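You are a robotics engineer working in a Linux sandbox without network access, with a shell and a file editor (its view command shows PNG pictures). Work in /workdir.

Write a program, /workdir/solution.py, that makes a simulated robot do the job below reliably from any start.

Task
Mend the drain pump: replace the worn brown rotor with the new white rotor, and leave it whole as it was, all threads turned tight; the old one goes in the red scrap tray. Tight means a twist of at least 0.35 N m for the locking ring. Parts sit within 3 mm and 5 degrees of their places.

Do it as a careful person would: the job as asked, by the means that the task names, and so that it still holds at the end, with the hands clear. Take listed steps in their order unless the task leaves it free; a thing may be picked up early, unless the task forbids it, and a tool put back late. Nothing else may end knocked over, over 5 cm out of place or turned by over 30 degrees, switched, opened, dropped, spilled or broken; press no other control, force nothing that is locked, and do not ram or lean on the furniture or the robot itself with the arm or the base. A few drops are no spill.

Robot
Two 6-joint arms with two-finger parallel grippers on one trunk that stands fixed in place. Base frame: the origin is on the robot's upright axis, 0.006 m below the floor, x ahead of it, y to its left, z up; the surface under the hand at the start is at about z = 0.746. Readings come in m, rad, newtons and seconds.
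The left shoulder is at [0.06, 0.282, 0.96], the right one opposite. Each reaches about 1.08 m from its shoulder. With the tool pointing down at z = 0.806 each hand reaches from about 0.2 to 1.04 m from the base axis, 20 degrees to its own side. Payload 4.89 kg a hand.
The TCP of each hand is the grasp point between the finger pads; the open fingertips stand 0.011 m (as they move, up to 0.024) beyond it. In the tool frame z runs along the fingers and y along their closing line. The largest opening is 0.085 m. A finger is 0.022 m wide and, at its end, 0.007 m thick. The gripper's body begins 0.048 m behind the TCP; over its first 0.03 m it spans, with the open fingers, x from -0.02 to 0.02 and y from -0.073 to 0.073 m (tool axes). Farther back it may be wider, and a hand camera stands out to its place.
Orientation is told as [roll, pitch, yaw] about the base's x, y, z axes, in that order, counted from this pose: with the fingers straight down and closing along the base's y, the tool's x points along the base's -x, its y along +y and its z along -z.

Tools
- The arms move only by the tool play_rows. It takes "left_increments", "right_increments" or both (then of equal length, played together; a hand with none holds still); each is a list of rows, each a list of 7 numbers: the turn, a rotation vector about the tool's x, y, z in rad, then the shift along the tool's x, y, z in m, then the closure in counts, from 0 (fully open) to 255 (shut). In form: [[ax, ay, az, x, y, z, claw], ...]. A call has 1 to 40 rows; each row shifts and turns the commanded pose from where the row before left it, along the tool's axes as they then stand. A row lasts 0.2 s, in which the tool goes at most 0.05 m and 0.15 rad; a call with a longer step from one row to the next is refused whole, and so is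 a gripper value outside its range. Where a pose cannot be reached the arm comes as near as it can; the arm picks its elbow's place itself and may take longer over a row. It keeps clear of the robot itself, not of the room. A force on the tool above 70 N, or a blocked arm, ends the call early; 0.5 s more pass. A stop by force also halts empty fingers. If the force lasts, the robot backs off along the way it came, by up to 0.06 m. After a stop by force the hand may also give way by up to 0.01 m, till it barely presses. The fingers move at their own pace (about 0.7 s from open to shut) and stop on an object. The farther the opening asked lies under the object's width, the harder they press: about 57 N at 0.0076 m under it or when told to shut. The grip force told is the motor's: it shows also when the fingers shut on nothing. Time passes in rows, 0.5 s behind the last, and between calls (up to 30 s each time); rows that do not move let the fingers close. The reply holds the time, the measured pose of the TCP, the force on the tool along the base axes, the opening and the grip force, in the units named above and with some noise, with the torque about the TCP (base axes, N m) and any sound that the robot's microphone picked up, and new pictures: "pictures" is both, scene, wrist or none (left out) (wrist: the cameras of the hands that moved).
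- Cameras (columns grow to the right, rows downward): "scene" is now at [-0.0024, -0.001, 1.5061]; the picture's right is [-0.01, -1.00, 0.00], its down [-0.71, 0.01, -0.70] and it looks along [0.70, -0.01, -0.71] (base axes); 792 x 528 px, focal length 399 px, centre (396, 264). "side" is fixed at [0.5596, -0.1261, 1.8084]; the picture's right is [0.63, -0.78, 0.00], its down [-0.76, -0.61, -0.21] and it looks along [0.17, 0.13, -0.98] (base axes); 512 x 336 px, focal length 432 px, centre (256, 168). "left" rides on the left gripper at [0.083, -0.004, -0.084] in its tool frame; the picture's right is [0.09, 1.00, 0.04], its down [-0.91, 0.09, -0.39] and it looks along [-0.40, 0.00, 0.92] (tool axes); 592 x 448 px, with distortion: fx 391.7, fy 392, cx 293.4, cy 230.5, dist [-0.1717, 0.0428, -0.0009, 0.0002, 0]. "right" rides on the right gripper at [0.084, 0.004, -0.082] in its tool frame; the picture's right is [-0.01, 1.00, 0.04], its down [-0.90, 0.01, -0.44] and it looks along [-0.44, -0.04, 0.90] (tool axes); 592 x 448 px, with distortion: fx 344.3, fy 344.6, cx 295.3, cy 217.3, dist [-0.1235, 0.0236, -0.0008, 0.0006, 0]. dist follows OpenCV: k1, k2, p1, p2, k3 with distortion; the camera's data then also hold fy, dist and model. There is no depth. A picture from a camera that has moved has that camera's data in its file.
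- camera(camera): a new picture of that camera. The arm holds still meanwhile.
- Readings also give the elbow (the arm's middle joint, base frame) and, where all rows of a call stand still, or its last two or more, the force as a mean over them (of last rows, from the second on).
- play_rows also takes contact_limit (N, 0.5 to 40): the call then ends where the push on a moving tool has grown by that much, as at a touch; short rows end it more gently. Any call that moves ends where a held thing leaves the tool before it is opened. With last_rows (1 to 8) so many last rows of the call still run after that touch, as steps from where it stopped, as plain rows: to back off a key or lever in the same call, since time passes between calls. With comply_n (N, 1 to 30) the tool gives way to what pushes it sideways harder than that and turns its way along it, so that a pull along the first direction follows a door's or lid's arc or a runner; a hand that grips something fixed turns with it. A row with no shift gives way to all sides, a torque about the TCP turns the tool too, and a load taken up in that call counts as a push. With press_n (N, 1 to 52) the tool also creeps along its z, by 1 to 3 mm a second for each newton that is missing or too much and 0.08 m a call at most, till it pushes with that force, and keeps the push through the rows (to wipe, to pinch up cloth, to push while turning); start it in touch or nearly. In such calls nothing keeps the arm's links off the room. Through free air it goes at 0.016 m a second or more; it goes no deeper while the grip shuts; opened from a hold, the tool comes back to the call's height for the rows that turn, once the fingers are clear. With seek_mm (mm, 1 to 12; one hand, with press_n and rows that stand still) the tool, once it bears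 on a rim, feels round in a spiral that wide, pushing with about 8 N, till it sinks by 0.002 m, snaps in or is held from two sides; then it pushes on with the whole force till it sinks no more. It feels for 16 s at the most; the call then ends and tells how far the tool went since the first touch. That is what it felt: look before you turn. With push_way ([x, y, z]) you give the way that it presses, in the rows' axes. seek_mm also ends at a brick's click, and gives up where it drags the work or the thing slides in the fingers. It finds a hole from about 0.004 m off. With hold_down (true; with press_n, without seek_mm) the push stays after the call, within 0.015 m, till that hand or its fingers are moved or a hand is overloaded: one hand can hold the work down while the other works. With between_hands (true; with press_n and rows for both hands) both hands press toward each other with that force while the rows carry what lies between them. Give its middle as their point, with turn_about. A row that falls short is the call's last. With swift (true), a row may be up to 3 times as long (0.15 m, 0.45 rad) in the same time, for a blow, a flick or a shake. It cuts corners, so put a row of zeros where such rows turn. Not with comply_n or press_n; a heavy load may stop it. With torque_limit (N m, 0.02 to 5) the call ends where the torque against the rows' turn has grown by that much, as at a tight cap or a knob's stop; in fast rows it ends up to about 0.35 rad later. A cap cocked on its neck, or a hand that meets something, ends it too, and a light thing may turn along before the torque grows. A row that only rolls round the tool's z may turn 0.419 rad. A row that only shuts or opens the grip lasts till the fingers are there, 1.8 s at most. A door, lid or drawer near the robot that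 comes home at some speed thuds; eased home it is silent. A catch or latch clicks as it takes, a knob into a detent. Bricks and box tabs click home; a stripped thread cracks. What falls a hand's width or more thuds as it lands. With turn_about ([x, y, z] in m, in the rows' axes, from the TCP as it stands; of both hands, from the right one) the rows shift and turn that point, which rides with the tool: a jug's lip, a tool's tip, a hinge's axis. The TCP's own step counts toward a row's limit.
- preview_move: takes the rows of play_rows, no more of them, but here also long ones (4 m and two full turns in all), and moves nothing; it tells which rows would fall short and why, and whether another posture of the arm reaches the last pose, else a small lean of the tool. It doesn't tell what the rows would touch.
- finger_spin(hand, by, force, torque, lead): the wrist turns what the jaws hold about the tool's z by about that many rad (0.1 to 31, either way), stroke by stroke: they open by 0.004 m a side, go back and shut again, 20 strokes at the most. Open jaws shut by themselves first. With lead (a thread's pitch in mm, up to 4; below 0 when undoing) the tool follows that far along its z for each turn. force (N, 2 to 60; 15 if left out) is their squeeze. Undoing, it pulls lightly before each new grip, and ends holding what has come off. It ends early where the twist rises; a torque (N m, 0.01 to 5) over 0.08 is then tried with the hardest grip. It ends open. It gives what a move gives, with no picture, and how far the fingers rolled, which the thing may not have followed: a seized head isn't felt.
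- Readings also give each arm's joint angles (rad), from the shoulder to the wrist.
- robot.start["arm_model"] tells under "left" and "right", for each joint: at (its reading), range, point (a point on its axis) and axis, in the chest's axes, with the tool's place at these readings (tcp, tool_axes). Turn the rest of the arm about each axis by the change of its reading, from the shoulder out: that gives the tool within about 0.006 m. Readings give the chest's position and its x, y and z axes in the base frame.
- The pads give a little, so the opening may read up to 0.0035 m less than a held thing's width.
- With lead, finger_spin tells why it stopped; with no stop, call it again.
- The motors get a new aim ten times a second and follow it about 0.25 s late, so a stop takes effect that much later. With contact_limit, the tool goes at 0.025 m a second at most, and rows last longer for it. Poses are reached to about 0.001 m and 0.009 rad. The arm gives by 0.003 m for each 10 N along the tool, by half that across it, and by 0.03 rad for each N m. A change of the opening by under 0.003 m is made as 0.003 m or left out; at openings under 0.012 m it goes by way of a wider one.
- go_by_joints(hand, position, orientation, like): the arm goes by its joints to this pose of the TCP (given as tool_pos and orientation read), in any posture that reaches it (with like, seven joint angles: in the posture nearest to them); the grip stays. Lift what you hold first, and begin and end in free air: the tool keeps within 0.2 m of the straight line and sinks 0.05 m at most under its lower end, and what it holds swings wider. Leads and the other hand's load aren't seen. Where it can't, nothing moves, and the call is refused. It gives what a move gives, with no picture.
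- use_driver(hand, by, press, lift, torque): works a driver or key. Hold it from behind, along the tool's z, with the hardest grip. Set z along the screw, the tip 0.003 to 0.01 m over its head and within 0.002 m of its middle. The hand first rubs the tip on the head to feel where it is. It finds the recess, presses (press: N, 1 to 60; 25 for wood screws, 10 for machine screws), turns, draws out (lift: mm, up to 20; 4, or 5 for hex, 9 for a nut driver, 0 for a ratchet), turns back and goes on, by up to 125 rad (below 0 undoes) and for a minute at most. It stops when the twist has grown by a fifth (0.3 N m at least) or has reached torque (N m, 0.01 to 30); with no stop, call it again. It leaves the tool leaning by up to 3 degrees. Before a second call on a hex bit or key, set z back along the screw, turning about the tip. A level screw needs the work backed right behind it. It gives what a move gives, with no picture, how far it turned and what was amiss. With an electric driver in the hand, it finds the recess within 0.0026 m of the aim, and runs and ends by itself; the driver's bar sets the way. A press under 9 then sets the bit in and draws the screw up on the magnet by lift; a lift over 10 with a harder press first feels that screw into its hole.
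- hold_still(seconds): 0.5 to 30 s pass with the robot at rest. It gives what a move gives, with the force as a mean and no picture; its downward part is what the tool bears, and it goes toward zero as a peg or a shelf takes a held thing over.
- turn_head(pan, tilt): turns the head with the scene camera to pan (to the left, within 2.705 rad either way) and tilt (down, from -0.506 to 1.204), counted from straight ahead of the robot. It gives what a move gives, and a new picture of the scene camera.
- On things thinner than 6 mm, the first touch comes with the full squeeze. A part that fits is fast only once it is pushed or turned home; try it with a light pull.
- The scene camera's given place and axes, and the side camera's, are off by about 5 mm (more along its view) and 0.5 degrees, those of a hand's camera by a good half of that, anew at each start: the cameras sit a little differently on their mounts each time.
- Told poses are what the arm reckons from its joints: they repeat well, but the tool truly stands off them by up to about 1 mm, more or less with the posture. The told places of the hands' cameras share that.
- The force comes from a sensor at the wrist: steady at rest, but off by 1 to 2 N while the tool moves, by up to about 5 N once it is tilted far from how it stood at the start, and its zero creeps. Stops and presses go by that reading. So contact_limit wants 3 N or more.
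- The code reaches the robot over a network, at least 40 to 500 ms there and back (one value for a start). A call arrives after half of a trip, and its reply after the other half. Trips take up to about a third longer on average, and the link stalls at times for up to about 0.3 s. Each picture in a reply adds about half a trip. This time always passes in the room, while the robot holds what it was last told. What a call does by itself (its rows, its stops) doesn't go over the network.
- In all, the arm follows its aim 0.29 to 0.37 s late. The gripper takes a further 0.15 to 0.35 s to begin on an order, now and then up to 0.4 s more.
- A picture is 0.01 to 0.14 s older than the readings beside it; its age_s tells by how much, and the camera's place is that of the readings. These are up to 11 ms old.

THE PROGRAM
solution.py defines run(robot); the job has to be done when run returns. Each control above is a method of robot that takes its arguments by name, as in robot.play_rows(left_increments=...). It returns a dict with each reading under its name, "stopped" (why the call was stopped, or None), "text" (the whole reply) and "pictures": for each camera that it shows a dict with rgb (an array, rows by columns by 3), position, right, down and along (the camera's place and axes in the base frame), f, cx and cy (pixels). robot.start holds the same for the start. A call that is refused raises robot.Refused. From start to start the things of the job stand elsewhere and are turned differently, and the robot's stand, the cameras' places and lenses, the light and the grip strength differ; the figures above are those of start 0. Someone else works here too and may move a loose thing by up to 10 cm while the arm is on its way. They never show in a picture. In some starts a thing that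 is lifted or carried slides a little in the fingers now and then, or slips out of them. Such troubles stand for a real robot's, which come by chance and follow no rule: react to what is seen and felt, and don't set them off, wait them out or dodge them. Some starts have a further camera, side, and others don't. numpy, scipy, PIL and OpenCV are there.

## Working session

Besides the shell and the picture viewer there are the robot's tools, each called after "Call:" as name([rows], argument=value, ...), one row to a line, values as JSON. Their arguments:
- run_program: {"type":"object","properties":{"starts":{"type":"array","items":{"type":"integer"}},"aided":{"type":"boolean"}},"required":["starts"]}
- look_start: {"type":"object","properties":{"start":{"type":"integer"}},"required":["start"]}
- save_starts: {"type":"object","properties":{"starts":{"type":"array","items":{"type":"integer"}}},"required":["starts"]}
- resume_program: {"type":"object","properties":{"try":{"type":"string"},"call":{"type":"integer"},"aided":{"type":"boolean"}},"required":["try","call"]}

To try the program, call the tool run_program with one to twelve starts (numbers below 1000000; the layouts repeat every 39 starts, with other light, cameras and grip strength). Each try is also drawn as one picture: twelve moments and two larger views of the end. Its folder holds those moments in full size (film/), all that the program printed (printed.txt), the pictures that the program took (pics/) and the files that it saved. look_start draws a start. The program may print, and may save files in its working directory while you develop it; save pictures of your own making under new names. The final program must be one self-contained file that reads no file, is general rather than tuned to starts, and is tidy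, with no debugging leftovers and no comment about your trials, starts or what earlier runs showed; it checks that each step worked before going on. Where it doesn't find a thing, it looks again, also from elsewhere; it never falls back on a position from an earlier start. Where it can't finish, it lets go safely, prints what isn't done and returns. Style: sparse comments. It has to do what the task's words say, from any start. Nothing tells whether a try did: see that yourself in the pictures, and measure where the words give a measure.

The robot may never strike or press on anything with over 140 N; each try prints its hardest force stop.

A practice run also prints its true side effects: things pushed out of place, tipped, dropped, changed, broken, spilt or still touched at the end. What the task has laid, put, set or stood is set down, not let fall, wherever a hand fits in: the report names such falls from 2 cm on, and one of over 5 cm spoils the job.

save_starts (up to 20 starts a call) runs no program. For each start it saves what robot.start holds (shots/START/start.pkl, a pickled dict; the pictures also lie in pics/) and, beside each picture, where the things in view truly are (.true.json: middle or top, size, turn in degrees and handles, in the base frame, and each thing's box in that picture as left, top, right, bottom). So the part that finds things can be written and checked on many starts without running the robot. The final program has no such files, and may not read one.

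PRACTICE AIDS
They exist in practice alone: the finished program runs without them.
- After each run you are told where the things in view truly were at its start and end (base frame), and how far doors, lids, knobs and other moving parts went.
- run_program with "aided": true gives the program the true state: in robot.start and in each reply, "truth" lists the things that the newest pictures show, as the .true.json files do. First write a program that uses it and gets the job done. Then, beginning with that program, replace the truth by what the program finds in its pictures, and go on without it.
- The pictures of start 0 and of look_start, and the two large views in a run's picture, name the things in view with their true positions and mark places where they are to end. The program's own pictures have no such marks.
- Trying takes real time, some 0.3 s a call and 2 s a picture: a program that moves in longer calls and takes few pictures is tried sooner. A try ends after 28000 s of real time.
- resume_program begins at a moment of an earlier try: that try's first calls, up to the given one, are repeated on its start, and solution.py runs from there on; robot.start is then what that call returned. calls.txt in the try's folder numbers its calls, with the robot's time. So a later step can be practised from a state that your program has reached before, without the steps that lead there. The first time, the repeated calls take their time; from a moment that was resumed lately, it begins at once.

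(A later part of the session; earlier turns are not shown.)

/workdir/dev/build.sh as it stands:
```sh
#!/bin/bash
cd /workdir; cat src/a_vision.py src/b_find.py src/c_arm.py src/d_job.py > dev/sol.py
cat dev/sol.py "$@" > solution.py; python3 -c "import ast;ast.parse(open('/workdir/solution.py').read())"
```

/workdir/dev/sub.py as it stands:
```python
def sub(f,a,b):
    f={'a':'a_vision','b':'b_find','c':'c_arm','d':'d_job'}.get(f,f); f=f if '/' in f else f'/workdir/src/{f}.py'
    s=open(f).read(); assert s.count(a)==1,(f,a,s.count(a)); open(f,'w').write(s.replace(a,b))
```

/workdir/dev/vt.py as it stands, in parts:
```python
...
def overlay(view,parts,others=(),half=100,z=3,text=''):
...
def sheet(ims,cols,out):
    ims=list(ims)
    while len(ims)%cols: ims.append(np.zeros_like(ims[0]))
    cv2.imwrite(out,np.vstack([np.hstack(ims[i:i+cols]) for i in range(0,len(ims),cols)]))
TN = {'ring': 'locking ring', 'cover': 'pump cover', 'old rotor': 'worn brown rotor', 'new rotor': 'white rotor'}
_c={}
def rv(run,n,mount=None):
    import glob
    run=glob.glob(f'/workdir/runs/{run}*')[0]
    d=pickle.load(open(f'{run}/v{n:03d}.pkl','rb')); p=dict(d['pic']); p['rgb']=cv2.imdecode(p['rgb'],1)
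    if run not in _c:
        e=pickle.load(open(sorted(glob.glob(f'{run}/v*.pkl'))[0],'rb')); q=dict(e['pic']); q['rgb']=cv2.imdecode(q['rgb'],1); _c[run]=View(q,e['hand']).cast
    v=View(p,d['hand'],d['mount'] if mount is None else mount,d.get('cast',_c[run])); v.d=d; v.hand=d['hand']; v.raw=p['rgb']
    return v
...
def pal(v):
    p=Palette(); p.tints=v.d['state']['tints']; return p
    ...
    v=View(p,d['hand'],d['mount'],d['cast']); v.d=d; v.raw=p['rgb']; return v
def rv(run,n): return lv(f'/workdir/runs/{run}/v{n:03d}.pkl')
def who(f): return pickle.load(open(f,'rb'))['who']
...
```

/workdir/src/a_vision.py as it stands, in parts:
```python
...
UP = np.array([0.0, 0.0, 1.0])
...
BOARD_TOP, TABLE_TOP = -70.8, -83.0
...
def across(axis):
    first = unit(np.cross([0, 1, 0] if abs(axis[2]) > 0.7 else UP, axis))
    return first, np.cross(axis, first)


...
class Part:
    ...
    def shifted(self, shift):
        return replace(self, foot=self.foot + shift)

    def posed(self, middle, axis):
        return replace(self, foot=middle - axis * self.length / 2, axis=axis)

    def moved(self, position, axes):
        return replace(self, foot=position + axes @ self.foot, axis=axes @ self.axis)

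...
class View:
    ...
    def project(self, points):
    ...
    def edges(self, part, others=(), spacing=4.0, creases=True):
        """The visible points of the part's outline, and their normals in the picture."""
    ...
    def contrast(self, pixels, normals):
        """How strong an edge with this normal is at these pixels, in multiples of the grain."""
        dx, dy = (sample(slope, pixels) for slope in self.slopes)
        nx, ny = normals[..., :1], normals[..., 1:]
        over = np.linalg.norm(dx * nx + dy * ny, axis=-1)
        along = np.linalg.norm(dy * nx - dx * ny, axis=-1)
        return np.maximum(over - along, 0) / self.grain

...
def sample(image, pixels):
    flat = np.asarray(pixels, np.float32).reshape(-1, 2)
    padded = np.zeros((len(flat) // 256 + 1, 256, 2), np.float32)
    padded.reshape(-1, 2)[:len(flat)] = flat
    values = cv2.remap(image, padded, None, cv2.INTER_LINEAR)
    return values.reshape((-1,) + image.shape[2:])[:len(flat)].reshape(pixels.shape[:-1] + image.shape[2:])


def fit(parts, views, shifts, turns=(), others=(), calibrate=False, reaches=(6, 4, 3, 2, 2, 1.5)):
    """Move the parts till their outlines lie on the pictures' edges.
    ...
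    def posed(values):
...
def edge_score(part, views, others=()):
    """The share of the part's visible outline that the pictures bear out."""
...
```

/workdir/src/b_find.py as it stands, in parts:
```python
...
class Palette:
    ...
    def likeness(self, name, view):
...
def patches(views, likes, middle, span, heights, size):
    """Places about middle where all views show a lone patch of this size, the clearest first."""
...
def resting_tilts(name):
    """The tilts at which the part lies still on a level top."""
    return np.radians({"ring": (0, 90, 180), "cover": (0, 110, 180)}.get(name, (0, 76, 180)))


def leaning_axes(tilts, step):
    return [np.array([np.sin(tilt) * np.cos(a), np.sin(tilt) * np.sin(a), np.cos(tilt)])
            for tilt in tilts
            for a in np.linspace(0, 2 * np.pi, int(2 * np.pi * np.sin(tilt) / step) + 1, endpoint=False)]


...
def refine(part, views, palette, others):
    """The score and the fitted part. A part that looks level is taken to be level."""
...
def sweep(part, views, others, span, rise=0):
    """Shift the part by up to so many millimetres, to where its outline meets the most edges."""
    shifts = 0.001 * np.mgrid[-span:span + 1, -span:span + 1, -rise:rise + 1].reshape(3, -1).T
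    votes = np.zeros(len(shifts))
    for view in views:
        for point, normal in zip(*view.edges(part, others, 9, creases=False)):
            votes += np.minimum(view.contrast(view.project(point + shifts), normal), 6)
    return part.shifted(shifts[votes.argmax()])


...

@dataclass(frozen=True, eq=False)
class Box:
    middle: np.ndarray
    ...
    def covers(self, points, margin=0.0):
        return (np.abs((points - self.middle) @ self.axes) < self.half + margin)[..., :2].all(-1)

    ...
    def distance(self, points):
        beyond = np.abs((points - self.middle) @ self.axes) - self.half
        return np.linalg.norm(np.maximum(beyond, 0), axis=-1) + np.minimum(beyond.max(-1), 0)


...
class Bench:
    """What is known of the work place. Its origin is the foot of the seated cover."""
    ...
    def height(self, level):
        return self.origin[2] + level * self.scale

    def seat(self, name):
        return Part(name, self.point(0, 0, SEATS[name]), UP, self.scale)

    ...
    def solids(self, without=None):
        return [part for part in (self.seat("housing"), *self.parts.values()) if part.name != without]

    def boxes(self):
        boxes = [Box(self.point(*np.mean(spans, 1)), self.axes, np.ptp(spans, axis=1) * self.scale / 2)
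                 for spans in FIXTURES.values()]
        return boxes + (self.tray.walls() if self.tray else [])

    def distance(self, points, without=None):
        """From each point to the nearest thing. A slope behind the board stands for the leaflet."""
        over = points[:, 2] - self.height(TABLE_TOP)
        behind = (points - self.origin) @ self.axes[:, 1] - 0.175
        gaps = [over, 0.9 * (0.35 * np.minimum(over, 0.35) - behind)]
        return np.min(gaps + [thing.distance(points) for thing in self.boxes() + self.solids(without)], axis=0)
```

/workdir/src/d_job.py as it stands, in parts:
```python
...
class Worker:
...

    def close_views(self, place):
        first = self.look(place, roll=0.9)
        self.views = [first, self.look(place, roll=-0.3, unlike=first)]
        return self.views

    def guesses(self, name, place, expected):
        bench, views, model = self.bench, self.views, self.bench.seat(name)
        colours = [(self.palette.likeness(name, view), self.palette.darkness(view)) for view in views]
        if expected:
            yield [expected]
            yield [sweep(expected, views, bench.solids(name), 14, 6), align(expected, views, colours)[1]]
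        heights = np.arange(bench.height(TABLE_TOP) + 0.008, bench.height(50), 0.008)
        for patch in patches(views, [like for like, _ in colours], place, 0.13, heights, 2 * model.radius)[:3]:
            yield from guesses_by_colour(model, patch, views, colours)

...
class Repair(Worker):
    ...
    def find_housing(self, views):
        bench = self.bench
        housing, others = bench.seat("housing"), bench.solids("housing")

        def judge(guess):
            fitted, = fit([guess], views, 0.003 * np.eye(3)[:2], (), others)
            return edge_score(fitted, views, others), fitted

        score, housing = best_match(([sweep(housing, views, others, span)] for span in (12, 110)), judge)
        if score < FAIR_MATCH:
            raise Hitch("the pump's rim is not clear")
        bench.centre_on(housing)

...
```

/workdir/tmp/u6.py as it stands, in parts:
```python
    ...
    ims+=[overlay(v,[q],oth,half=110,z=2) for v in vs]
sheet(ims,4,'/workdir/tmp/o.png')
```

```bash
cd /workdir && cat > dev/t1.py <<'E'
from vt import *
ims=[]
for run,ns in (('026_start30',(50,51,52,53,54,55)),('026_start18',(34,35,36,37,38,39))):
  for n in ns:
    v=rv(run,n)
    im=(v.raw[:,:,::-1]*min(2,100/v.raw.mean())).clip(0,255).astype(np.uint8).copy()
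    t=v.d['truth'].get(TN['old rotor'])
    if t: cv2.circle(im,tuple(v.project(np.array(t['centre'])).astype(int)),50,(0,255,255),1); print(n,t['centre'],t['tilt'])
    im=cv2.resize(im,(444,336)); cv2.putText(im,f"{run[-2:]} {n} {v.d['who'][1:3]}",(3,14),0,0.45,(255,255,255),1); ims.append(im)
sheet(ims,3,'/workdir/tmp/s30.png')
E
cd dev && ./py t1.py; cd ..; awk '/held thing left/,/Not done/' runs/026_start31/printed.txt | cut -c1-190 | grep -v "feel\|changed by" | head -48
```

```text
50 [0.718, 0.058, 0.769] 76
51 [0.718, 0.058, 0.769] 76
52 [0.718, 0.058, 0.769] 76
53 [0.718, 0.058, 0.769] 76
54 [0.718, 0.058, 0.769] 76
55 [0.718, 0.058, 0.769] 76
34 [0.823, -0.11, 0.774] 76
35 [0.823, -0.11, 0.774] 76
36 [0.823, -0.11, 0.774] 76
37 [0.823, -0.11, 0.774] 76
38 [0.823, -0.11, 0.774] 76
39 [0.823, -0.11, 0.774] 76
[ 576.1 c240 v86]    ! stopped in row 26 (right hand): the held thing left the tool
While trying to put back the cover: the part slipped out of the fingers.
[ 588.6 c246 v88] examine cover mid [ 0.5594 -0.1856  0.7656] tilt 107.9  ERR [0.4 1.4 2.6] truetilt 108 yaw -19.0 best 0.74 of 7 first [0.0, 0.0]
[ 599.4 c250 v90] examine cover mid [ 0.5593 -0.1865  0.7652] tilt 108.0  ERR [0.3 0.5 2.2] truetilt 108 yaw -19.0 best 0.79 of 1 first [0.79]
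[ 602.6 c252 v91] spot [ 0.6395 -0.091   0.7452] local [-0.1191 -0.1441 -0.0853]
[ 616.0 c258 v93] took cover slant 72 tilt 36 roll -1.38 w 0.0264 0.0267 in hand [-31.9   0.2  25.4] F [ 1.55 -1.94  0.34]
[ 618.4 c260 v94] hold cover mid [ 0.559  -0.1872  0.7941] tilt 107.2  ERR [-0.  -0.2  1.1] truetilt 107 yaw -19.0 in hand [-31.1   0.3  25.9] [54.2 -0. ] best 0.92 of 11 first [0.51, 0.54]
[ 623.3 c262 v95] hold cover mid [ 0.6393 -0.0912  0.7912] tilt 110.2  ERR [ 0.3 -0.2  1.2] truetilt 110 yaw -73.0 in hand [-30.7   0.2  26.3] [54.2 -0.1] best 0.76 of 11 first [0.15, 0.55]
[ 630.4 c265 v95] let go cover [ 0.6598 -0.0831  0.7728] F [1.4 0.3 0.5]
[ 644.1 c272 v97] examine cover mid [ 0.6393 -0.0891  0.7645] tilt 107.0  ERR [ 0.3 -0.1  1.5] truetilt 107 yaw -72.0 best 0.7 of 1 first [0.7]
[ 647.3 c274 v98] spot [ 0.5795 -0.201   0.7452] local [-0.0754 -0.2616 -0.0853]
[ 659.2 c280 v100] took cover slant 72 tilt 35 roll -0.08 w 0.0261 0.0267 in hand [-31.   -0.9  25.5] F [ 0.48 -0.56 -0.15]
[ 661.7 c282 v101] hold cover mid [ 0.6385 -0.0884  0.7934] tilt 107.0  ERR [-0.5  0.6  1.4] truetilt 107 yaw -73.0 in hand [-30.9   0.2  25.4] [54.5 -0. ] best 0.78 of 11 first [0.51, 0.5]
[ 665.6 c284 v102] hold cover mid [ 0.58   -0.2018  0.7918] tilt 109.8  ERR [-0.   0.2  1.8] truetilt 110 yaw -75.0 in hand [-31.2  -0.2  25.4] [54.5  0. ] best 0.81 of 11 first [0.42, 0.58]
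[ 672.8 c287 v102] let go cover [ 0.5999 -0.1935  0.773 ] F [1.7 0.  0. ]
[ 687.0 c294 v104] examine cover mid [ 0.58   -0.2     0.7644] tilt 107.9  ERR [0.  0.  1.4] truetilt 107 yaw -75.0 best 0.73 of 1 first [0.73]
[ 690.2 c296 v105] spot [ 0.6395 -0.091   0.7452] local [-0.1191 -0.1441 -0.0853]
[ 701.3 c302 v107] took cover slant 72 tilt 36 roll -0.22 w 0.0261 0.0267 in hand [-32.4   0.5  25.5] F [ 1.4  -0.32 -0.53]
[ 703.7 c304 v108] hold cover mid [ 0.5796 -0.2007  0.7943] tilt 107.0  ERR [-0.4  0.3  1.3] truetilt 107 yaw -75.0 in hand [-31.8  -0.   25.9] [54.2  0.1] best 0.8 of 11 first [0.47, 0.54]
[ 707.6 c306 v109] hold cover mid [ 0.6392 -0.0904  0.7914] tilt 110.1  ERR [-0.8 -0.4  1.4] truetilt 110 yaw -75.0 in hand [-31.2   0.   25.4] [54.3  0.1] best 0.74 of 11 first [0.27, 0.55]
[ 715.1 c309 v109] let go cover [ 0.6594 -0.0843  0.773 ] F [ 1.3  0.7 -0.2]
[ 728.8 c316 v111] examine cover mid [ 0.6397 -0.0915  0.7649] tilt 107.3  ERR [-0.3  0.5  1.9] truetilt 107 yaw -75.0 best 0.7 of 1 first [0.7]
[ 732.1 c318 v112] spot [ 0.5795 -0.206   0.7452] local [-0.0717 -0.2649 -0.0853]
[ 745.3 c325 v114] took cover slant 72 tilt 35 roll -0.04 w 0.0261 0.0267 in hand [-32.2  -0.1  25.7] F [ 0.15 -0.38  0.48]
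[ 747.7 c327 v115] hold cover mid [ 0.6396 -0.0914  0.7944] tilt 107.0  ERR [-0.4  0.6  1.4] truetilt 107 yaw -75.0 in hand [-31.7   0.1  25.9] [54.5 -0.1] best 0.79 of 11 first [0.44, 0.53]
[ 751.6 c329 v116] hold cover mid [ 0.5801 -0.2061  0.7914] tilt 109.8  ERR [-0.9 -0.1  1.4] truetilt 110 yaw -75.0 in hand [-31.4   0.2  25.9] [54.5 -0. ] best 0.81 of 11 first [0.32, 0.55]
[ 758.8 c332 v116] let go cover [ 0.5994 -0.1985  0.7728] F [ 1.5 -0.1 -0.8]
[ 772.9 c339 v118] examine cover mid [ 0.579  -0.2062  0.7645] tilt 107.3  ERR [-0.  -0.2  1.5] truetilt 107 yaw -75.0 best 0.72 of 1 first [0.72]
[ 776.0 c341 v119] spot [ 0.6045 -0.071   0.7452] local [-0.1572 -0.1574 -0.0853]
[ 788.7 c348 v121] took cover slant 72 tilt 35 roll -0.23 w 0.0261 0.0267 in hand [-32.5   0.3  25.3] F [ 1.8  -0.13 -0.19]
[ 791.1 c350 v122] hold cover mid [ 0.5781 -0.2064  0.7936] tilt 107.0  ERR [-0.9 -0.4  1.6] truetilt 107 yaw -75.0 in hand [-31.6   0.2  25.3] [54.3 -0.2] best 0.8 of 11 first [0.45, 0.54]
[ 795.2 c352 v123] hold cover mid [ 0.6048 -0.0709  0.7914] tilt 110.2  ERR [-0.2  0.1  1.4] truetilt 110 yaw -76.0 in hand [-32.    0.2  25.4] [54.4 -0.2] best 0.71 of 11 first [0.51, 0.59]
[ 802.5 c355 v123] let go cover [ 0.6252 -0.0634  0.7732] F [2.2 0.1 0.5]
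[ 816.2 c362 v125] examine cover mid [ 0.6054 -0.0708  0.7645] tilt 107.3  ERR [0.4 0.2 1.5] truetilt 107 yaw -74.0 best 0.72 of 1 first [0.72]
[ 819.7 c364 v126] spot [ 0.5795 -0.201   0.7452] local [-0.0754 -0.2616 -0.0853]
[ 832.1 c371 v128] took cover slant 72 tilt 35 roll 0.0 w 0.0261 0.0267 in hand [-32.7  -0.2  25.5] F [ 1.44  0.19 -1.01]
[ 834.5 c373 v129] hold cover mid [ 0.6047 -0.0706  0.7945] tilt 107.2  ERR [-0.3  0.4  1.5] truetilt 107 yaw -75.0 in hand [-32.2   0.2  25.3] [54.5  0. ] best 0.83 of 11 first [0.45, 0.55]
[ 838.4 c375 v130] hold cover mid [ 0.5803 -0.2011  0.7908] tilt 109.8  ERR [-0.7 -0.1  0.8] truetilt 110 yaw -75.0 in hand [-32.1   0.2  25.6] [54.5  0.1] best 0.8 of 11 first [0.46, 0.55]
[ 845.5 c378 v130] let go cover [ 0.6    -0.1936  0.7729] F [ 1.8  0.5 -0.1]
[ 859.7 c385 v132] examine cover mid [ 0.5798 -0.2009  0.7645] tilt 107.7  ERR [-0.2  0.1  1.5] truetilt 107 yaw -75.0 best 0.75 of 1 first [0.75]
[ 862.7 c387 v133] spot [ 0.5895 -0.061   0.7452] local [-0.1745 -0.1622 -0.0853]
[ 875.8 c394 v135] took cover slant 72 tilt 36 roll -0.22 w 0.0261 0.0267 in hand [-32.2   0.2  25.1] F [ 0.75 -0.02 -0.99]
[ 878.2 c396 v136] hold cover mid [ 0.579  -0.2014  0.7943] tilt 107.0  ERR [-0.  -0.4  1.3] truetilt 107 yaw -75.0 in hand [-31.3   0.   25.4] [54.4 -0.2] best 0.84 of 11 first [0.49, 0.54]
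[ 882.3 c398 v137] hold cover mid [ 0.5904 -0.0607  0.7912] tilt 110.1  ERR [-0.6  0.3  1.2] truetilt 110 yaw -76.0 in hand [-31.6   0.   25.1] [54.5 -0.2] best 0.78 of 11 first [0.45, 0.57]
[ 889.5 c401 v137] let go cover [ 0.6093 -0.0538  0.7732] F [ 1.1  0.3 -0.2]
[ 903.9 c408 v139] examine cover mid [ 0.5897 -0.0608  0.7642] tilt 107.4  ERR [0.7 0.2 1.2] truetilt 107 yaw -75.0 best 0.7 of 1 first [0.7]
[ 907.3 c410 v140] spot [ 0.5745 -0.191   0.7452] local [-0.0863 -0.2588 -0.0853]
[ 919.9 c417 v142] took cover slant 72 tilt 35 roll 0.04 w 0.0261 0.0267 in hand [-31.7   0.3  25.5] F [ 0.59  0.46 -0.18]
```

View /workdir/tmp/s30.png

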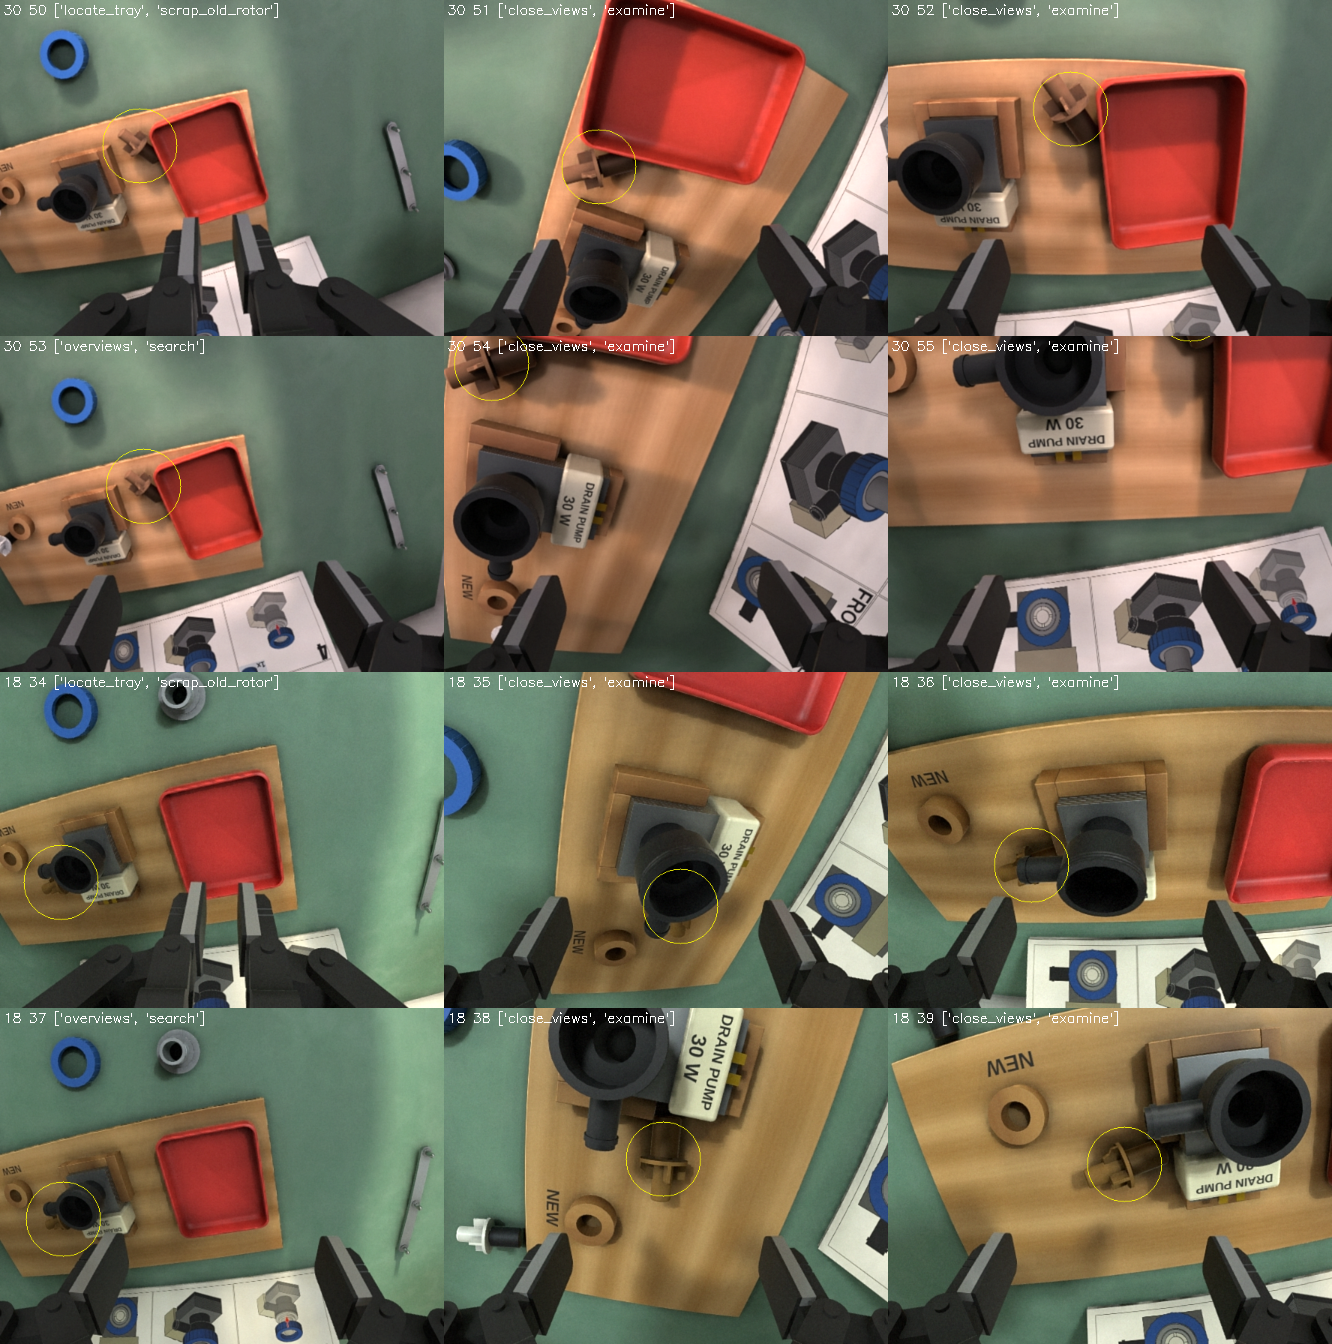

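```bash
cd /workdir && for d in runs/026*; do echo "# ${d: -2}"; awk '/INJECT|held thing left/{f=1;n=0;next} f&&/examine.*NONE/{n++} f&&/examine.*mid/{sub(/^\[[^]]*\] examine /,""); sub(/first.*/,""); print "  after " n " misses:", $0; f=0; g=1} g&&/took/{sub(/^\[[^]]*\] /,""); sub(/ w .*/,""); print "      " $0; g=0}' $d/printed.txt; done | cut -c1-170; sed -n '/INJECT drop (.cover/,/examine cover mid/p' runs/026_start31/printed.txt | cut -c1-110
```

```text
# 18
  after 0 misses: cover mid [ 0.5541 -0.0609  0.7684] tilt 0.0  ERR [-0.9  0.1  0.4] truetilt 0 yaw -54.0 best 0.84 of 2 
      took old rotor slant 0 tilt 0 roll 0.02
# 30
  after 3 misses: ring mid [0.7904 0.017  0.8306] tilt 12.9  ERR [-0.6  0.  -0.4] truetilt 14 yaw 155.0 best 0.72 of 8 
      took ring slant 8 tilt 5 roll -0.44
# 31
  after 0 misses: ring mid [ 0.7085 -0.2005  0.7539] tilt 0.0  ERR [0.5 0.5 1.9] truetilt 0 yaw 125.0 best 0.86 of 10 
      took cover slant 0 tilt 0 roll -0.01
  after 9 misses: cover mid [ 0.4788 -0.0924  0.7653] tilt 108.1  ERR [-0.2  0.6  2.3] truetilt 108 yaw 107.0 best 0.84 of 4 
      took old rotor slant 0 tilt 0 roll -0.01
  after 0 misses: new rotor mid [ 0.7947 -0.208   0.7625] tilt 78.6  ERR [0.7 1.  2.5] truetilt 79 yaw -36.0 best 0.54 of 11 
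      took new rotor slant 24 tilt 54 roll 2.24
  after 0 misses: cover mid [ 0.5594 -0.1856  0.7656] tilt 107.9  ERR [0.4 1.4 2.6] truetilt 108 yaw -19.0 best 0.74 of 7 
      took cover slant 72 tilt 36 roll -1.38
# 33
  after 0 misses: ring mid [ 0.7233 -0.151   0.7504] tilt 179.7  ERR [0.3 1.  0.4] truetilt 180 yaw 110.0 best 0.65 of 11 
      took cover slant 0 tilt 0 roll -0.02
  after 0 misses: new rotor mid [ 0.8655 -0.1789  0.7714] tilt 76.0  ERR [-0.5  1.1  0.4] truetilt 76 yaw 114.0 best 0.5 of 32 
      took new rotor slant 24 tilt 52 roll 0.95
  after 0 misses: new rotor mid [ 0.8504 -0.0879  0.8169] tilt 0.0  ERR [0.4 0.1 0.9] truetilt 0 yaw 109.0 best 0.76 of 2 
      took cover slant 0 tilt 0 roll -0.0
# 34
  after 3 misses: old rotor mid [ 0.7505 -0.1087  0.8247] tilt 0.0  ERR [-0.5  0.3  3.7] truetilt 0 yaw -81.0 best 0.42 of 27 
      took old rotor slant 0 tilt 0 roll -0.02
  after 4 misses: new rotor mid [ 0.5969 -0.2091  0.767 ] tilt 74.8  ERR [-1.1 -0.1  1. ] truetilt 76 yaw -162.0 best 0.68 of 5 
      took new rotor slant 24 tilt 51 roll -1.18
  after 0 misses: cover mid [ 0.7499 -0.1088  0.8539] tilt 0.0  ERR [-0.1  0.2 -0.1] truetilt 0 yaw -51.0 best 0.82 of 2 
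      took ring slant 124 tilt 56 roll 0.17
# 35
  after 0 misses: ring mid [ 0.7159 -0.0787  0.7495] tilt 0.0  ERR [-1.1 -0.7  0.5] truetilt 0 yaw -61.0 best 0.75 of 10 
      took cover slant 0 tilt 0 roll -0.13
  after 0 misses: cover mid [ 0.5841 -0.0183  0.7625] tilt 0.0  ERR [ 0.1 -0.3  0.5] truetilt 0 yaw -50.0 best 0.81 of 2 
      took old rotor slant 0 tilt 0 roll -0.13
  after 1 misses: old rotor mid [0.6714 0.1689 0.7731] tilt 74.7  ERR [-0.6 -0.1  0.1] truetilt 76 yaw 15.0 best 0.5 of 4 
      took new rotor slant 0 tilt 0 roll -0.07
  after 0 misses: new rotor mid [0.7798 0.0235 0.8119] tilt 0.0  ERR [-1.2 -0.5 -0.1] truetilt 0 yaw -159.0 best 0.5 of 6 
      took new rotor slant 0 tilt 0 roll -0.13
# 37
  after 1 misses: ring mid [ 0.6734 -0.161   0.752 ] tilt 179.9  ERR [-0.6 -0.   1. ] truetilt 180 yaw -82.0 best 0.79 of 5 
      took cover slant 0 tilt 0 roll 0.09
  after 0 misses: new rotor mid [ 0.8358 -0.141   0.7836] tilt 0.0  ERR [-0.2 -0.   0.6] truetilt 0 yaw 145.0 best 0.77 of 2 
      took new rotor slant 0 tilt 0 roll -0.08
  after 0 misses: new rotor mid [ 0.7783 -0.0157  0.8136] tilt 0.0  ERR [0.3 0.3 1.6] truetilt 0 yaw 145.0 best 0.71 of 2 
      took cover slant 0 tilt 0 roll -0.12
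# 38
[ 194.2 c81 v24] INJECT drop ('cover', False) [ 0.7788 -0.0877  0.9123]
While trying to take off the cover: the part slipped out of the fingers.
[ 209.2 c89 v26] examine cover NONE best 0.27 of 22 first [0.01, 0.01]
[ 225.7 c95 v29] examine cover NONE best 0.12 of 16 first [0.06, 0.07]
[ 238.6 c99 v31] examine cover NONE best 0.25 of 24 first [0.19, 0.14]
[ 253.1 c103 v33] examine cover NONE best 0.12 of 16 first [0.03, 0.07]
[ 270.0 c109 v36] examine cover NONE best 0.14 of 24 first [0.1, 0.08]
[ 284.8 c113 v38] examine cover NONE best 0.26 of 8 first [0.19, 0.26]
[ 295.9 c117 v40] examine cover NONE best 0.19 of 24 first [0.12, 0.11]
[ 313.1 c123 v43] examine cover NONE best 0.18 of 25 first [0.13, 0.08]
[ 327.1 c127 v45] examine cover NONE best 0.2 of 26 first [0.07, 0.15]
[ 348.0 c133 v48] examine cover mid [ 0.4788 -0.0924  0.7653] tilt 108.1  ERR [-0.2  0.6  2.3] truetilt 108 ya
```

```bash
cd /workdir && for s in 33 34 37; do echo "# $s"; awk '/== screw/,/tap_in/' runs/026_start$s/printed.txt | grep "examine\|took\|let go\|INJ\|While" | sed 's/first.*//; s/in hand.*//' | cut -c1-150; done
```

```text
# 33
[ 504.4 c236 v76] examine ring mid [ 0.7229 -0.1518  0.751 ] tilt 179.6  ERR [-0.1  0.2  1. ] truetilt 180 yaw 110.0 best 0.68 of 1 
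[ 525.3 c246 v79] took ring slant 124 tilt 56 roll -2.09 w 0.0607 0.0606 
[ 541.6 c253 v81] let go ring [ 0.8067 -0.2633  0.7714] F [-0.9  0.5  0.2]
[ 559.5 c260 v83] examine ring mid [ 0.801  -0.2563  0.7717] tilt 89.4  ERR [0.  0.7 0.7] truetilt 90 yaw 29.0 best 0.6 of 1 
[ 576.7 c269 v86] took ring slant 48 tilt 41 roll 1.25 w 0.06 0.0606 
[ 592.2 c276 v88] let go ring [ 0.6922 -0.1606  0.7417] F [-1.2  0.4 -0.1]
[ 605.2 c283 v90] examine ring mid [ 0.6922 -0.16    0.7509] tilt 0.0  ERR [0.2 1.  0.9] truetilt 0 yaw -51.0 best 0.77 of 2 
[ 614.8 c289 v92] took ring slant 0 tilt 0 roll -0.07 w 0.0612 0.0606 
# 34
[ 543.3 c279 v96] examine ring mid [ 0.639  -0.2181  0.7588] tilt 0.0  ERR [ 0.  -0.1  0.8] truetilt 0 yaw 138.0 best 0.83 of 2 
[ 553.2 c286 v98] took ring slant 0 tilt 0 roll 0.12 w 0.0572 0.0569 
[ 559.5 c289 v99] INJECT drop ('ring', True) [ 0.7103 -0.1472  0.9264]
While trying to screw the locking ring tight: the part slipped out of the fingers.
[ 571.9 c297 v101] examine cover mid [ 0.7499 -0.1088  0.8539] tilt 0.0  ERR [-0.1  0.2 -0.1] truetilt 0 yaw -51.0 best 0.82 of 2 
[ 579.8 c301 v103] examine ring mid [ 0.6375 -0.2061  0.7593] tilt 179.9  ERR [ 0.5 -0.1  1.3] truetilt 180 yaw 115.0 best 0.71 of 11 
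[ 588.6 c305 v105] examine ring mid [ 0.6371 -0.2062  0.7591] tilt 180.0  ERR [ 0.1 -0.2  1.1] truetilt 180 yaw 115.0 best 0.74 of 1 
[ 603.0 c314 v108] took ring slant 124 tilt 56 roll 0.17 w 0.0572 0.0569 
[ 619.4 c321 v110] let go ring [ 0.5487 -0.1062  0.7784] F [-0.1  0.5  1.7]
[ 636.2 c328 v112] examine ring mid [ 0.5374 -0.112   0.7787] tilt 89.7  ERR [-0.6 -0.  -0.3] truetilt 90 yaw -109.0 best 0.73 of 3 
[ 649.6 c337 v115] took ring slant 48 tilt 42 roll 0.76 w 0.0572 0.0569 
[ 663.5 c344 v117] let go ring [ 0.6354 -0.2188  0.752 ] F [-0.8  1.   1.5]
[ 674.6 c351 v119] examine ring mid [ 0.6358 -0.2188  0.7591] tilt 0.0  ERR [-0.2  0.2  1.1] truetilt 0 yaw -149.0 best 0.84 of 2 
[ 684.7 c358 v121] took ring slant 0 tilt 0 roll 0.11 w 0.0567 0.0569 
# 37
[ 531.7 c253 v77] examine ring mid [ 0.6735 -0.1609  0.7517] tilt 179.9  ERR [-0.5  0.1  0.7] truetilt 180 yaw -82.0 best 0.79 of 1 
[ 549.8 c262 v80] took ring slant 124 tilt 56 roll 0.33 w 0.0559 0.0561 
[ 572.5 c270 v82] let go ring [ 0.5988 -0.0493  0.7719] F [-1.8 -0.5  1.6]
[ 591.0 c277 v84] examine ring mid [ 0.5923 -0.0382  0.7717] tilt 90.0  ERR [ 0.3 -0.2  0.7] truetilt 90 yaw 70.0 best 0.8 of 3 
[ 611.4 c288 v87] took ring slant 48 tilt 42 roll 0.84 w 0.0564 0.0561 
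[ 627.8 c295 v89] let go ring [ 0.6853 -0.1509  0.743 ] F [-2.7 -0.6  2.2]
[ 640.9 c302 v91] examine ring mid [ 0.6855 -0.1507  0.7521] tilt 0.0  ERR [0.5 0.3 1.1] truetilt 0 yaw 44.0 best 0.84 of 2 
[ 652.0 c308 v93] took ring slant 0 tilt 0 roll -0.05 w 0.0564 0.0561 
```

```bash
cd /workdir && cp -r src tmp/src_026 && cat > dev/e1.py <<'E'
from sub import sub
sub('a','''    def moved(self, position, axes):''','''    def resting(self, spot, axis):
        part = self.posed(spot, axis)
        return part.shifted((spot[2] - part.lowest) * UP)

    def moved(self, position, axes):''')
sub('b','''    votes = np.zeros(len(shifts))
    for view in views:
        for point, normal in zip(*view.edges(part, others, 9, creases=False)):
            votes += np.minimum(view.contrast(view.project(point + shifts), normal), 6)
    return part.shifted(shifts[votes.argmax()])
''','''    votes, count = np.zeros(len(shifts)), 20
    for view in views:
        for point, normal in zip(*view.edges(part, others, 9, creases=False)):
            votes += np.minimum(view.contrast(view.project(point + shifts), normal), 6)
            count += 1
    return votes.max() / count, part.shifted(shifts[votes.argmax()])
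''')
sub('b','''@dataclass(frozen=True, eq=False)
class Box:''','''def guesses_by_outline(model, spot, views, others):
    """Poses in which a part that lies about this spot would meet the most edges."""
    tries = [sweep(model.resting(spot, axis), views, others, 22)
             for axis in leaning_axes(resting_tilts(model.name), 0.17)]
    return [part for _, part in sorted(tries, key=itemgetter(0), reverse=True)[:4]]


@dataclass(frozen=True, eq=False)
class Box:''')
sub('b','''    def seat(self, name):''','''    def ground(self, place):
        return np.r_[place[:2], self.height(BOARD_TOP if self.boxes()[0].covers(place) else TABLE_TOP)]

    def seat(self, name):''')
sub('d','''[sweep(expected, views, bench.solids(name), 14, 6), align''','''[sweep(expected, views, bench.solids(name), 14, 6)[1], align''')
sub('d','''[sweep(housing, views, others, span)]''','''[sweep(housing, views, others, span)[1]]''')
E
cd dev && ./py e1.py && cd .. && dev/build.sh dev/debug.py && cat > dev/t6.py <<'E'
from vt import *
import glob,sol
def mkbench(v):
    s=v.d['state']; b=Bench.__new__(Bench); b.origin,b.scale,b.axes=s['origin'],s['scale'],s['axes']; b.tray=None
    b.parts={n:Part(n,*p,s['scale']) for n,p in s['parts'].items()}; return b
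def pairs(run,lo,hi):
    n=lo
    while n<hi:
        f=f'/workdir/runs/{run}/v{n:03d}.pkl'
        if who(f)[1]=='close_views': yield n,[rv(run,n),rv(run,n+1)]; n+=2
        else: n+=1
if __name__=='__main__':
  name='old rotor'
  for run,lo,hi in (('026_start30',51,121),('026_start18',35,103)):
    for n,views in pairs(run,lo,hi):
        t=[v.d['truth'].get(TN[name]) for v in views]
        if not all(t): continue
        c=np.array(t[0]['centre'])
        if min(sample(v.clear,v.project(c[None]))[0] for v in views)<1: continue
        b=mkbench(views[0]); p=pal(views[0]); model=b.seat(name)
        likes=[p.likeness(name,v) for v in views]
        A=sum(np.eye(3)-np.outer(v.axes[:,2],v.axes[:,2]) for v in views); place=np.linalg.solve(A,sum((np.eye(3)-np.outer(v.axes[:,2],v.axes[:,2]))@v.eye for v in views))
        heights=np.arange(b.height(TABLE_TOP)+0.008,b.height(50),0.008)
        ps=patches(views,likes,place,0.13,heights,2*model.radius)
        t0=time.time()
        g=guesses_by_outline(model,b.ground(c+[0.012,-0.01,0]),views,b.solids(name)); t1=time.time()-t0
        r=[refine(x,views,p,b.solids(name)) for x in g]
        print(run[-2:],n,'off',round(np.linalg.norm((place-c)[:2]),2),'patches',[f"{np.abs(q-c)[:2].max()*1000:.0f}{'x' if b.distance(q[None],name)[0]<0 else ''}" for q in ps],f'{t1:.1f}s',[(f"{s:.2f} e{edge_score(q,views,b.solids(name)):.2f} {np.linalg.norm(q.middle-c)*1000:.0f}") for s,q in r])
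E
cd dev && ./py t6.py | tr -d "'"
```

```text
30 51 off 0.04 patches [6, 142, 102, 74x, 38x, 70, 42, 142] 0.8s [0.23 e0.30 2, 0.22 e0.24 8, 0.20 e0.20 7, 0.30 e0.30 2]
30 58 off 0.06 patches [118, 12, 186x, 40x, 150, 70x, 142, 94] 0.8s [0.30 e0.34 2, 0.22 e0.22 6, 0.21 e0.27 1, 0.41 e0.47 1]
30 63 off 0.02 patches [136, 92, 11, 35x, 72x, 92, 44, 136] 0.8s [0.21 e0.27 1, 0.36 e0.45 1, 0.19 e0.20 6, 0.21 e0.21 5]
30 65 off 0.06 patches [127, 7, 41x, 87, 159x, 95, 105x, 143] 0.8s [0.40 e0.44 1, 0.39 e0.44 1, 0.25 e0.25 17, 0.21 e0.26 1]
30 68 off 0.07 patches [31, 25, 23, 81, 63, 69, 119, 63x] 0.6s [0.35 e0.47 1, 0.21 e0.27 3, 0.21 e0.30 26, 0.23 e0.23 40]
30 70 off 0.04 patches [100, 6, 156x, 156, 72x, 38x, 124, 48x] 0.8s [0.36 e0.45 1, 0.24 e0.24 6, 0.21 e0.21 13, 0.22 e0.23 7]
30 75 off 0.09 patches [4, 68x, 32x, 124, 44x, 148, 92] 0.8s [0.43 e0.51 1, 0.32 e0.32 5, 0.22 e0.22 17, 0.25 e0.23 15]
30 77 off 0.08 patches [8, 70x, 36x, 126, 154x, 46x, 174x, 94] 0.7s [0.27 e0.31 2, 0.34 e0.34 8, 0.23 e0.23 17, 0.27 e0.27 16]
30 89 off 0.07 patches [7, 33, 163x, 123, 71x, 163, 75, 159x] 0.7s [0.35 e0.40 1, 0.23 e0.23 12, 0.22 e0.20 10, 0.22 e0.28 1]
30 102 off 0.02 patches [118, 78, 38x, 6, 62x, 70, 30, 90] 0.7s [0.34 e0.43 1, 0.18 e0.25 2, 0.17 e0.19 7, 0.09 e0.21 12]
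30 109 off 0.08 patches [9, 40, 89, 129, 121, 153, 56x, 121] 0.8s [0.38 e0.43 1, 0.20 e0.24 4, 0.22 e0.22 17, 0.20 e0.20 7]
30 112 off 0.12 patches [45, 27, 122, 45x, 13, 45, 114, 38] 0.6s [0.24 e0.46 1, 0.20 e0.29 16, 0.21 e0.27 16, 0.22 e0.24 11]
30 114 off 0.02 patches [107, 33, 107x, 75, 13, 79, 47, 21] 0.8s [0.36 e0.46 1, 0.36 e0.46 1, 0.18 e0.24 2, 0.19 e0.19 5]
30 118 off 0.01 patches [136, 138x, 100, 10, 34x, 100, 68x, 132] 0.8s [0.34 e0.41 1, 0.23 e0.29 2, 0.17 e0.26 15, 0.27 e0.27 1]
18 35 off 0.08 patches [141x, 162x, 89x, 114x, 77x, 134, 81, 105x] 0.5s [0.17 e0.28 13, 0.15 e0.28 12, 0.08 e0.20 9, 0.09 e0.24 9]
18 38 off 0.01 patches [14, 102, 79x, 18x, 75, 33, 27, 98] 0.8s [0.48 e0.48 0, 0.46 e0.46 1, 0.23 e0.23 5, 0.27 e0.27 2]
18 40 off 0.11 patches [51, 75x, 34x, 78x, 79, 147x, 90x, 138x] 0.5s [0.19 e0.19 21, 0.41 e0.41 1, 0.26 e0.26 10, 0.21 e0.21 9]
18 45 off 0.04 patches [124x, 45, 23, 101x, 88x, 87x, 32, 77x] 0.8s [0.44 e0.44 1, 0.24 e0.24 8, 0.22 e0.23 7, 0.21 e0.21 6]
18 50 off 0.15 patches [80x, 4, 104x, 82x, 70, 26, 128, 70] 0.3s [0.39 e0.39 9, 0.39 e0.41 10, 0.40 e0.40 1, 0.21 e0.21 13]
18 52 off 0.14 patches [77x, 17, 105x, 101, 45, 93x, 11, 133] 0.5s [0.50 e0.50 2, 0.50 e0.50 2, 0.26 e0.26 14, 0.23 e0.23 13]
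18 54 off 0.06 patches [4, 64, 96x, 28x, 28, 120, 76, 124] 0.7s [0.38 e0.38 1, 0.31 e0.31 3, 0.21 e0.21 13, 0.16 e0.16 15]
18 64 off 0.03 patches [18, 90x, 58, 46, 118x, 26, 14, 110x] 0.9s [0.43 e0.43 1, 0.24 e0.24 8, 0.38 e0.38 1, 0.22 e0.22 7]
18 66 off 0.1 patches [86x, 18, 57, 15, 95, 66, 14, 86] 0.8s [0.56 e0.56 0, 0.48 e0.48 1, 0.29 e0.29 14, 0.30 e0.30 21]
18 84 off 0.02 patches [13, 75, 107x, 85x, 107, 71, 29, 19] 0.9s [0.29 e0.29 3, 0.46 e0.46 1, 0.25 e0.25 4, 0.27 e0.27 3]
18 86 off 0.12 patches [37x, 59, 3, 59, 91x, 87x, 91, 111x] 0.5s [0.44 e0.44 2, 0.22 e0.22 11, 0.14 e0.17 5, 0.22 e0.22 6]
18 92 off 0.08 patches [14, 16x, 154x, 100x, 118x, 68, 86x, 80x] 0.8s [0.37 e0.37 4, 0.45 e0.45 1, 0.31 e0.31 8, 0.21 e0.21 8]
18 94 off 0.04 patches [13, 135x, 103, 15x, 92x, 48x, 71, 84x] 0.9s [0.43 e0.43 1, 0.47 e0.47 1, 0.27 e0.27 2, 0.18 e0.18 6]
18 100 off 0.15 patches [78x, 106x, 88, 92, 126, 94x, 104] 0.3s [0.18 e0.22 5, 0.25 e0.35 14, 0.19 e0.23 23, 0.28 e0.28 5]
```

```bash
cd /workdir && sed -n '/^def fit/,/"""$/p' src/a_vision.py | head -4; cat > dev/t7.py <<'E'
from t6 import *
name='old rotor'; ims=[]
for run,ns in (('026_start30',(51,58,77,102)),('026_start18',(38,54))):
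    for n in ns:
        views=[rv(run,n),rv(run,n+1)]
        c=np.array(views[0].d['truth'][TN[name]]['centre']); b=mkbench(views[0]); p=pal(views[0]); model=b.seat(name); o=b.solids(name)
        g=guesses_by_outline(model,b.ground(c+[0.012,-0.01,0]),views,o)
        r=[refine(x,views,p,o) for x in g]
        r2=[fit([x],views,0.003*np.eye(3),0.1*np.array(across(x.axis)),o,reaches=(4,3,3,2,2,1.5))[0] for x in g]
        hd=lambda q: round(np.degrees(np.arctan2(q.axis[1],q.axis[0])))
        print(n,'guess',[(hd(q),round(edge_score(q,views,o),2)) for q in g],'\n   wide',[(hd(q),round(edge_score(q,views,o),2)) for s,q in r],'narrow',[(hd(q),round(edge_score(q,views,o),2)) for q in r2])
        best=max(r2,key=lambda q:edge_score(q,views,o))
        ims+=[overlay(v,[best],o,half=65,z=2.6,text=str(n)) for v in views]
sheet(ims,4,'/workdir/tmp/o.png')
E
cd dev && ./py t7.py | sed 's/np.float64//g'
```

```text
def fit(parts, views, shifts, turns=(), others=(), calibrate=False, reaches=(6, 4, 3, 2, 2, 1.5)):
    """Move the parts till their outlines lie on the pictures' edges.

    shifts and turns are the ways in which each part may move, each as long as its likely size.
51 guess [(-110, (0.27)), (-100, (0.13)), (90, (0.17)), (70, (0.28))] 
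   wide [(-111, (0.3)), (-98, (0.24)), (89, (0.2)), (71, (0.3))] narrow [(-110, (0.3)), (-98, (0.26)), (90, (0.2)), (71, (0.3))]
58 guess [(-110, (0.28)), (-90, (0.2)), (-120, (0.21)), (-100, (0.26))] 
   wide [(-111, (0.34)), (-89, (0.22)), (-117, (0.27)), (-106, (0.47))] narrow [(-111, (0.34)), (-89, (0.22)), (-117, (0.27)), (-105, (0.46))]
77 guess [(-110, (0.28)), (70, (0.27)), (0, (0.21)), (0, (0.23))] 
   wide [(-110, (0.31)), (74, (0.34)), (-29, (0.23)), (-161, (0.27))] narrow [(-112, (0.32)), (73, (0.33)), (-61, (0.22)), (-155, (0.29))]
102 guess [(-110, (0.32)), (-120, (0.2)), (-100, (0.16)), (80, (0.12))] 
   wide [(-106, (0.43)), (-116, (0.25)), (-97, (0.19)), (84, (0.21))] narrow [(-106, (0.44)), (-119, (0.21)), (-98, (0.17)), (85, (0.21))]
38 guess [(-40, (0.27)), (-50, (0.22)), (-30, (0.19)), (140, (0.19))] 
   wide [(-43, (0.48)), (-44, (0.46)), (-29, (0.23)), (141, (0.27))] narrow [(-43, (0.48)), (-44, (0.46)), (-29, (0.23)), (141, (0.27))]
54 guess [(-40, (0.26)), (-50, (0.19)), (-160, (0.17)), (-10, (0.15))] 
   wide [(-44, (0.38)), (-46, (0.31)), (-156, (0.21)), (-8, (0.16))] narrow [(-44, (0.38)), (-47, (0.31)), (-158, (0.19)), (-8, (0.16))]
```

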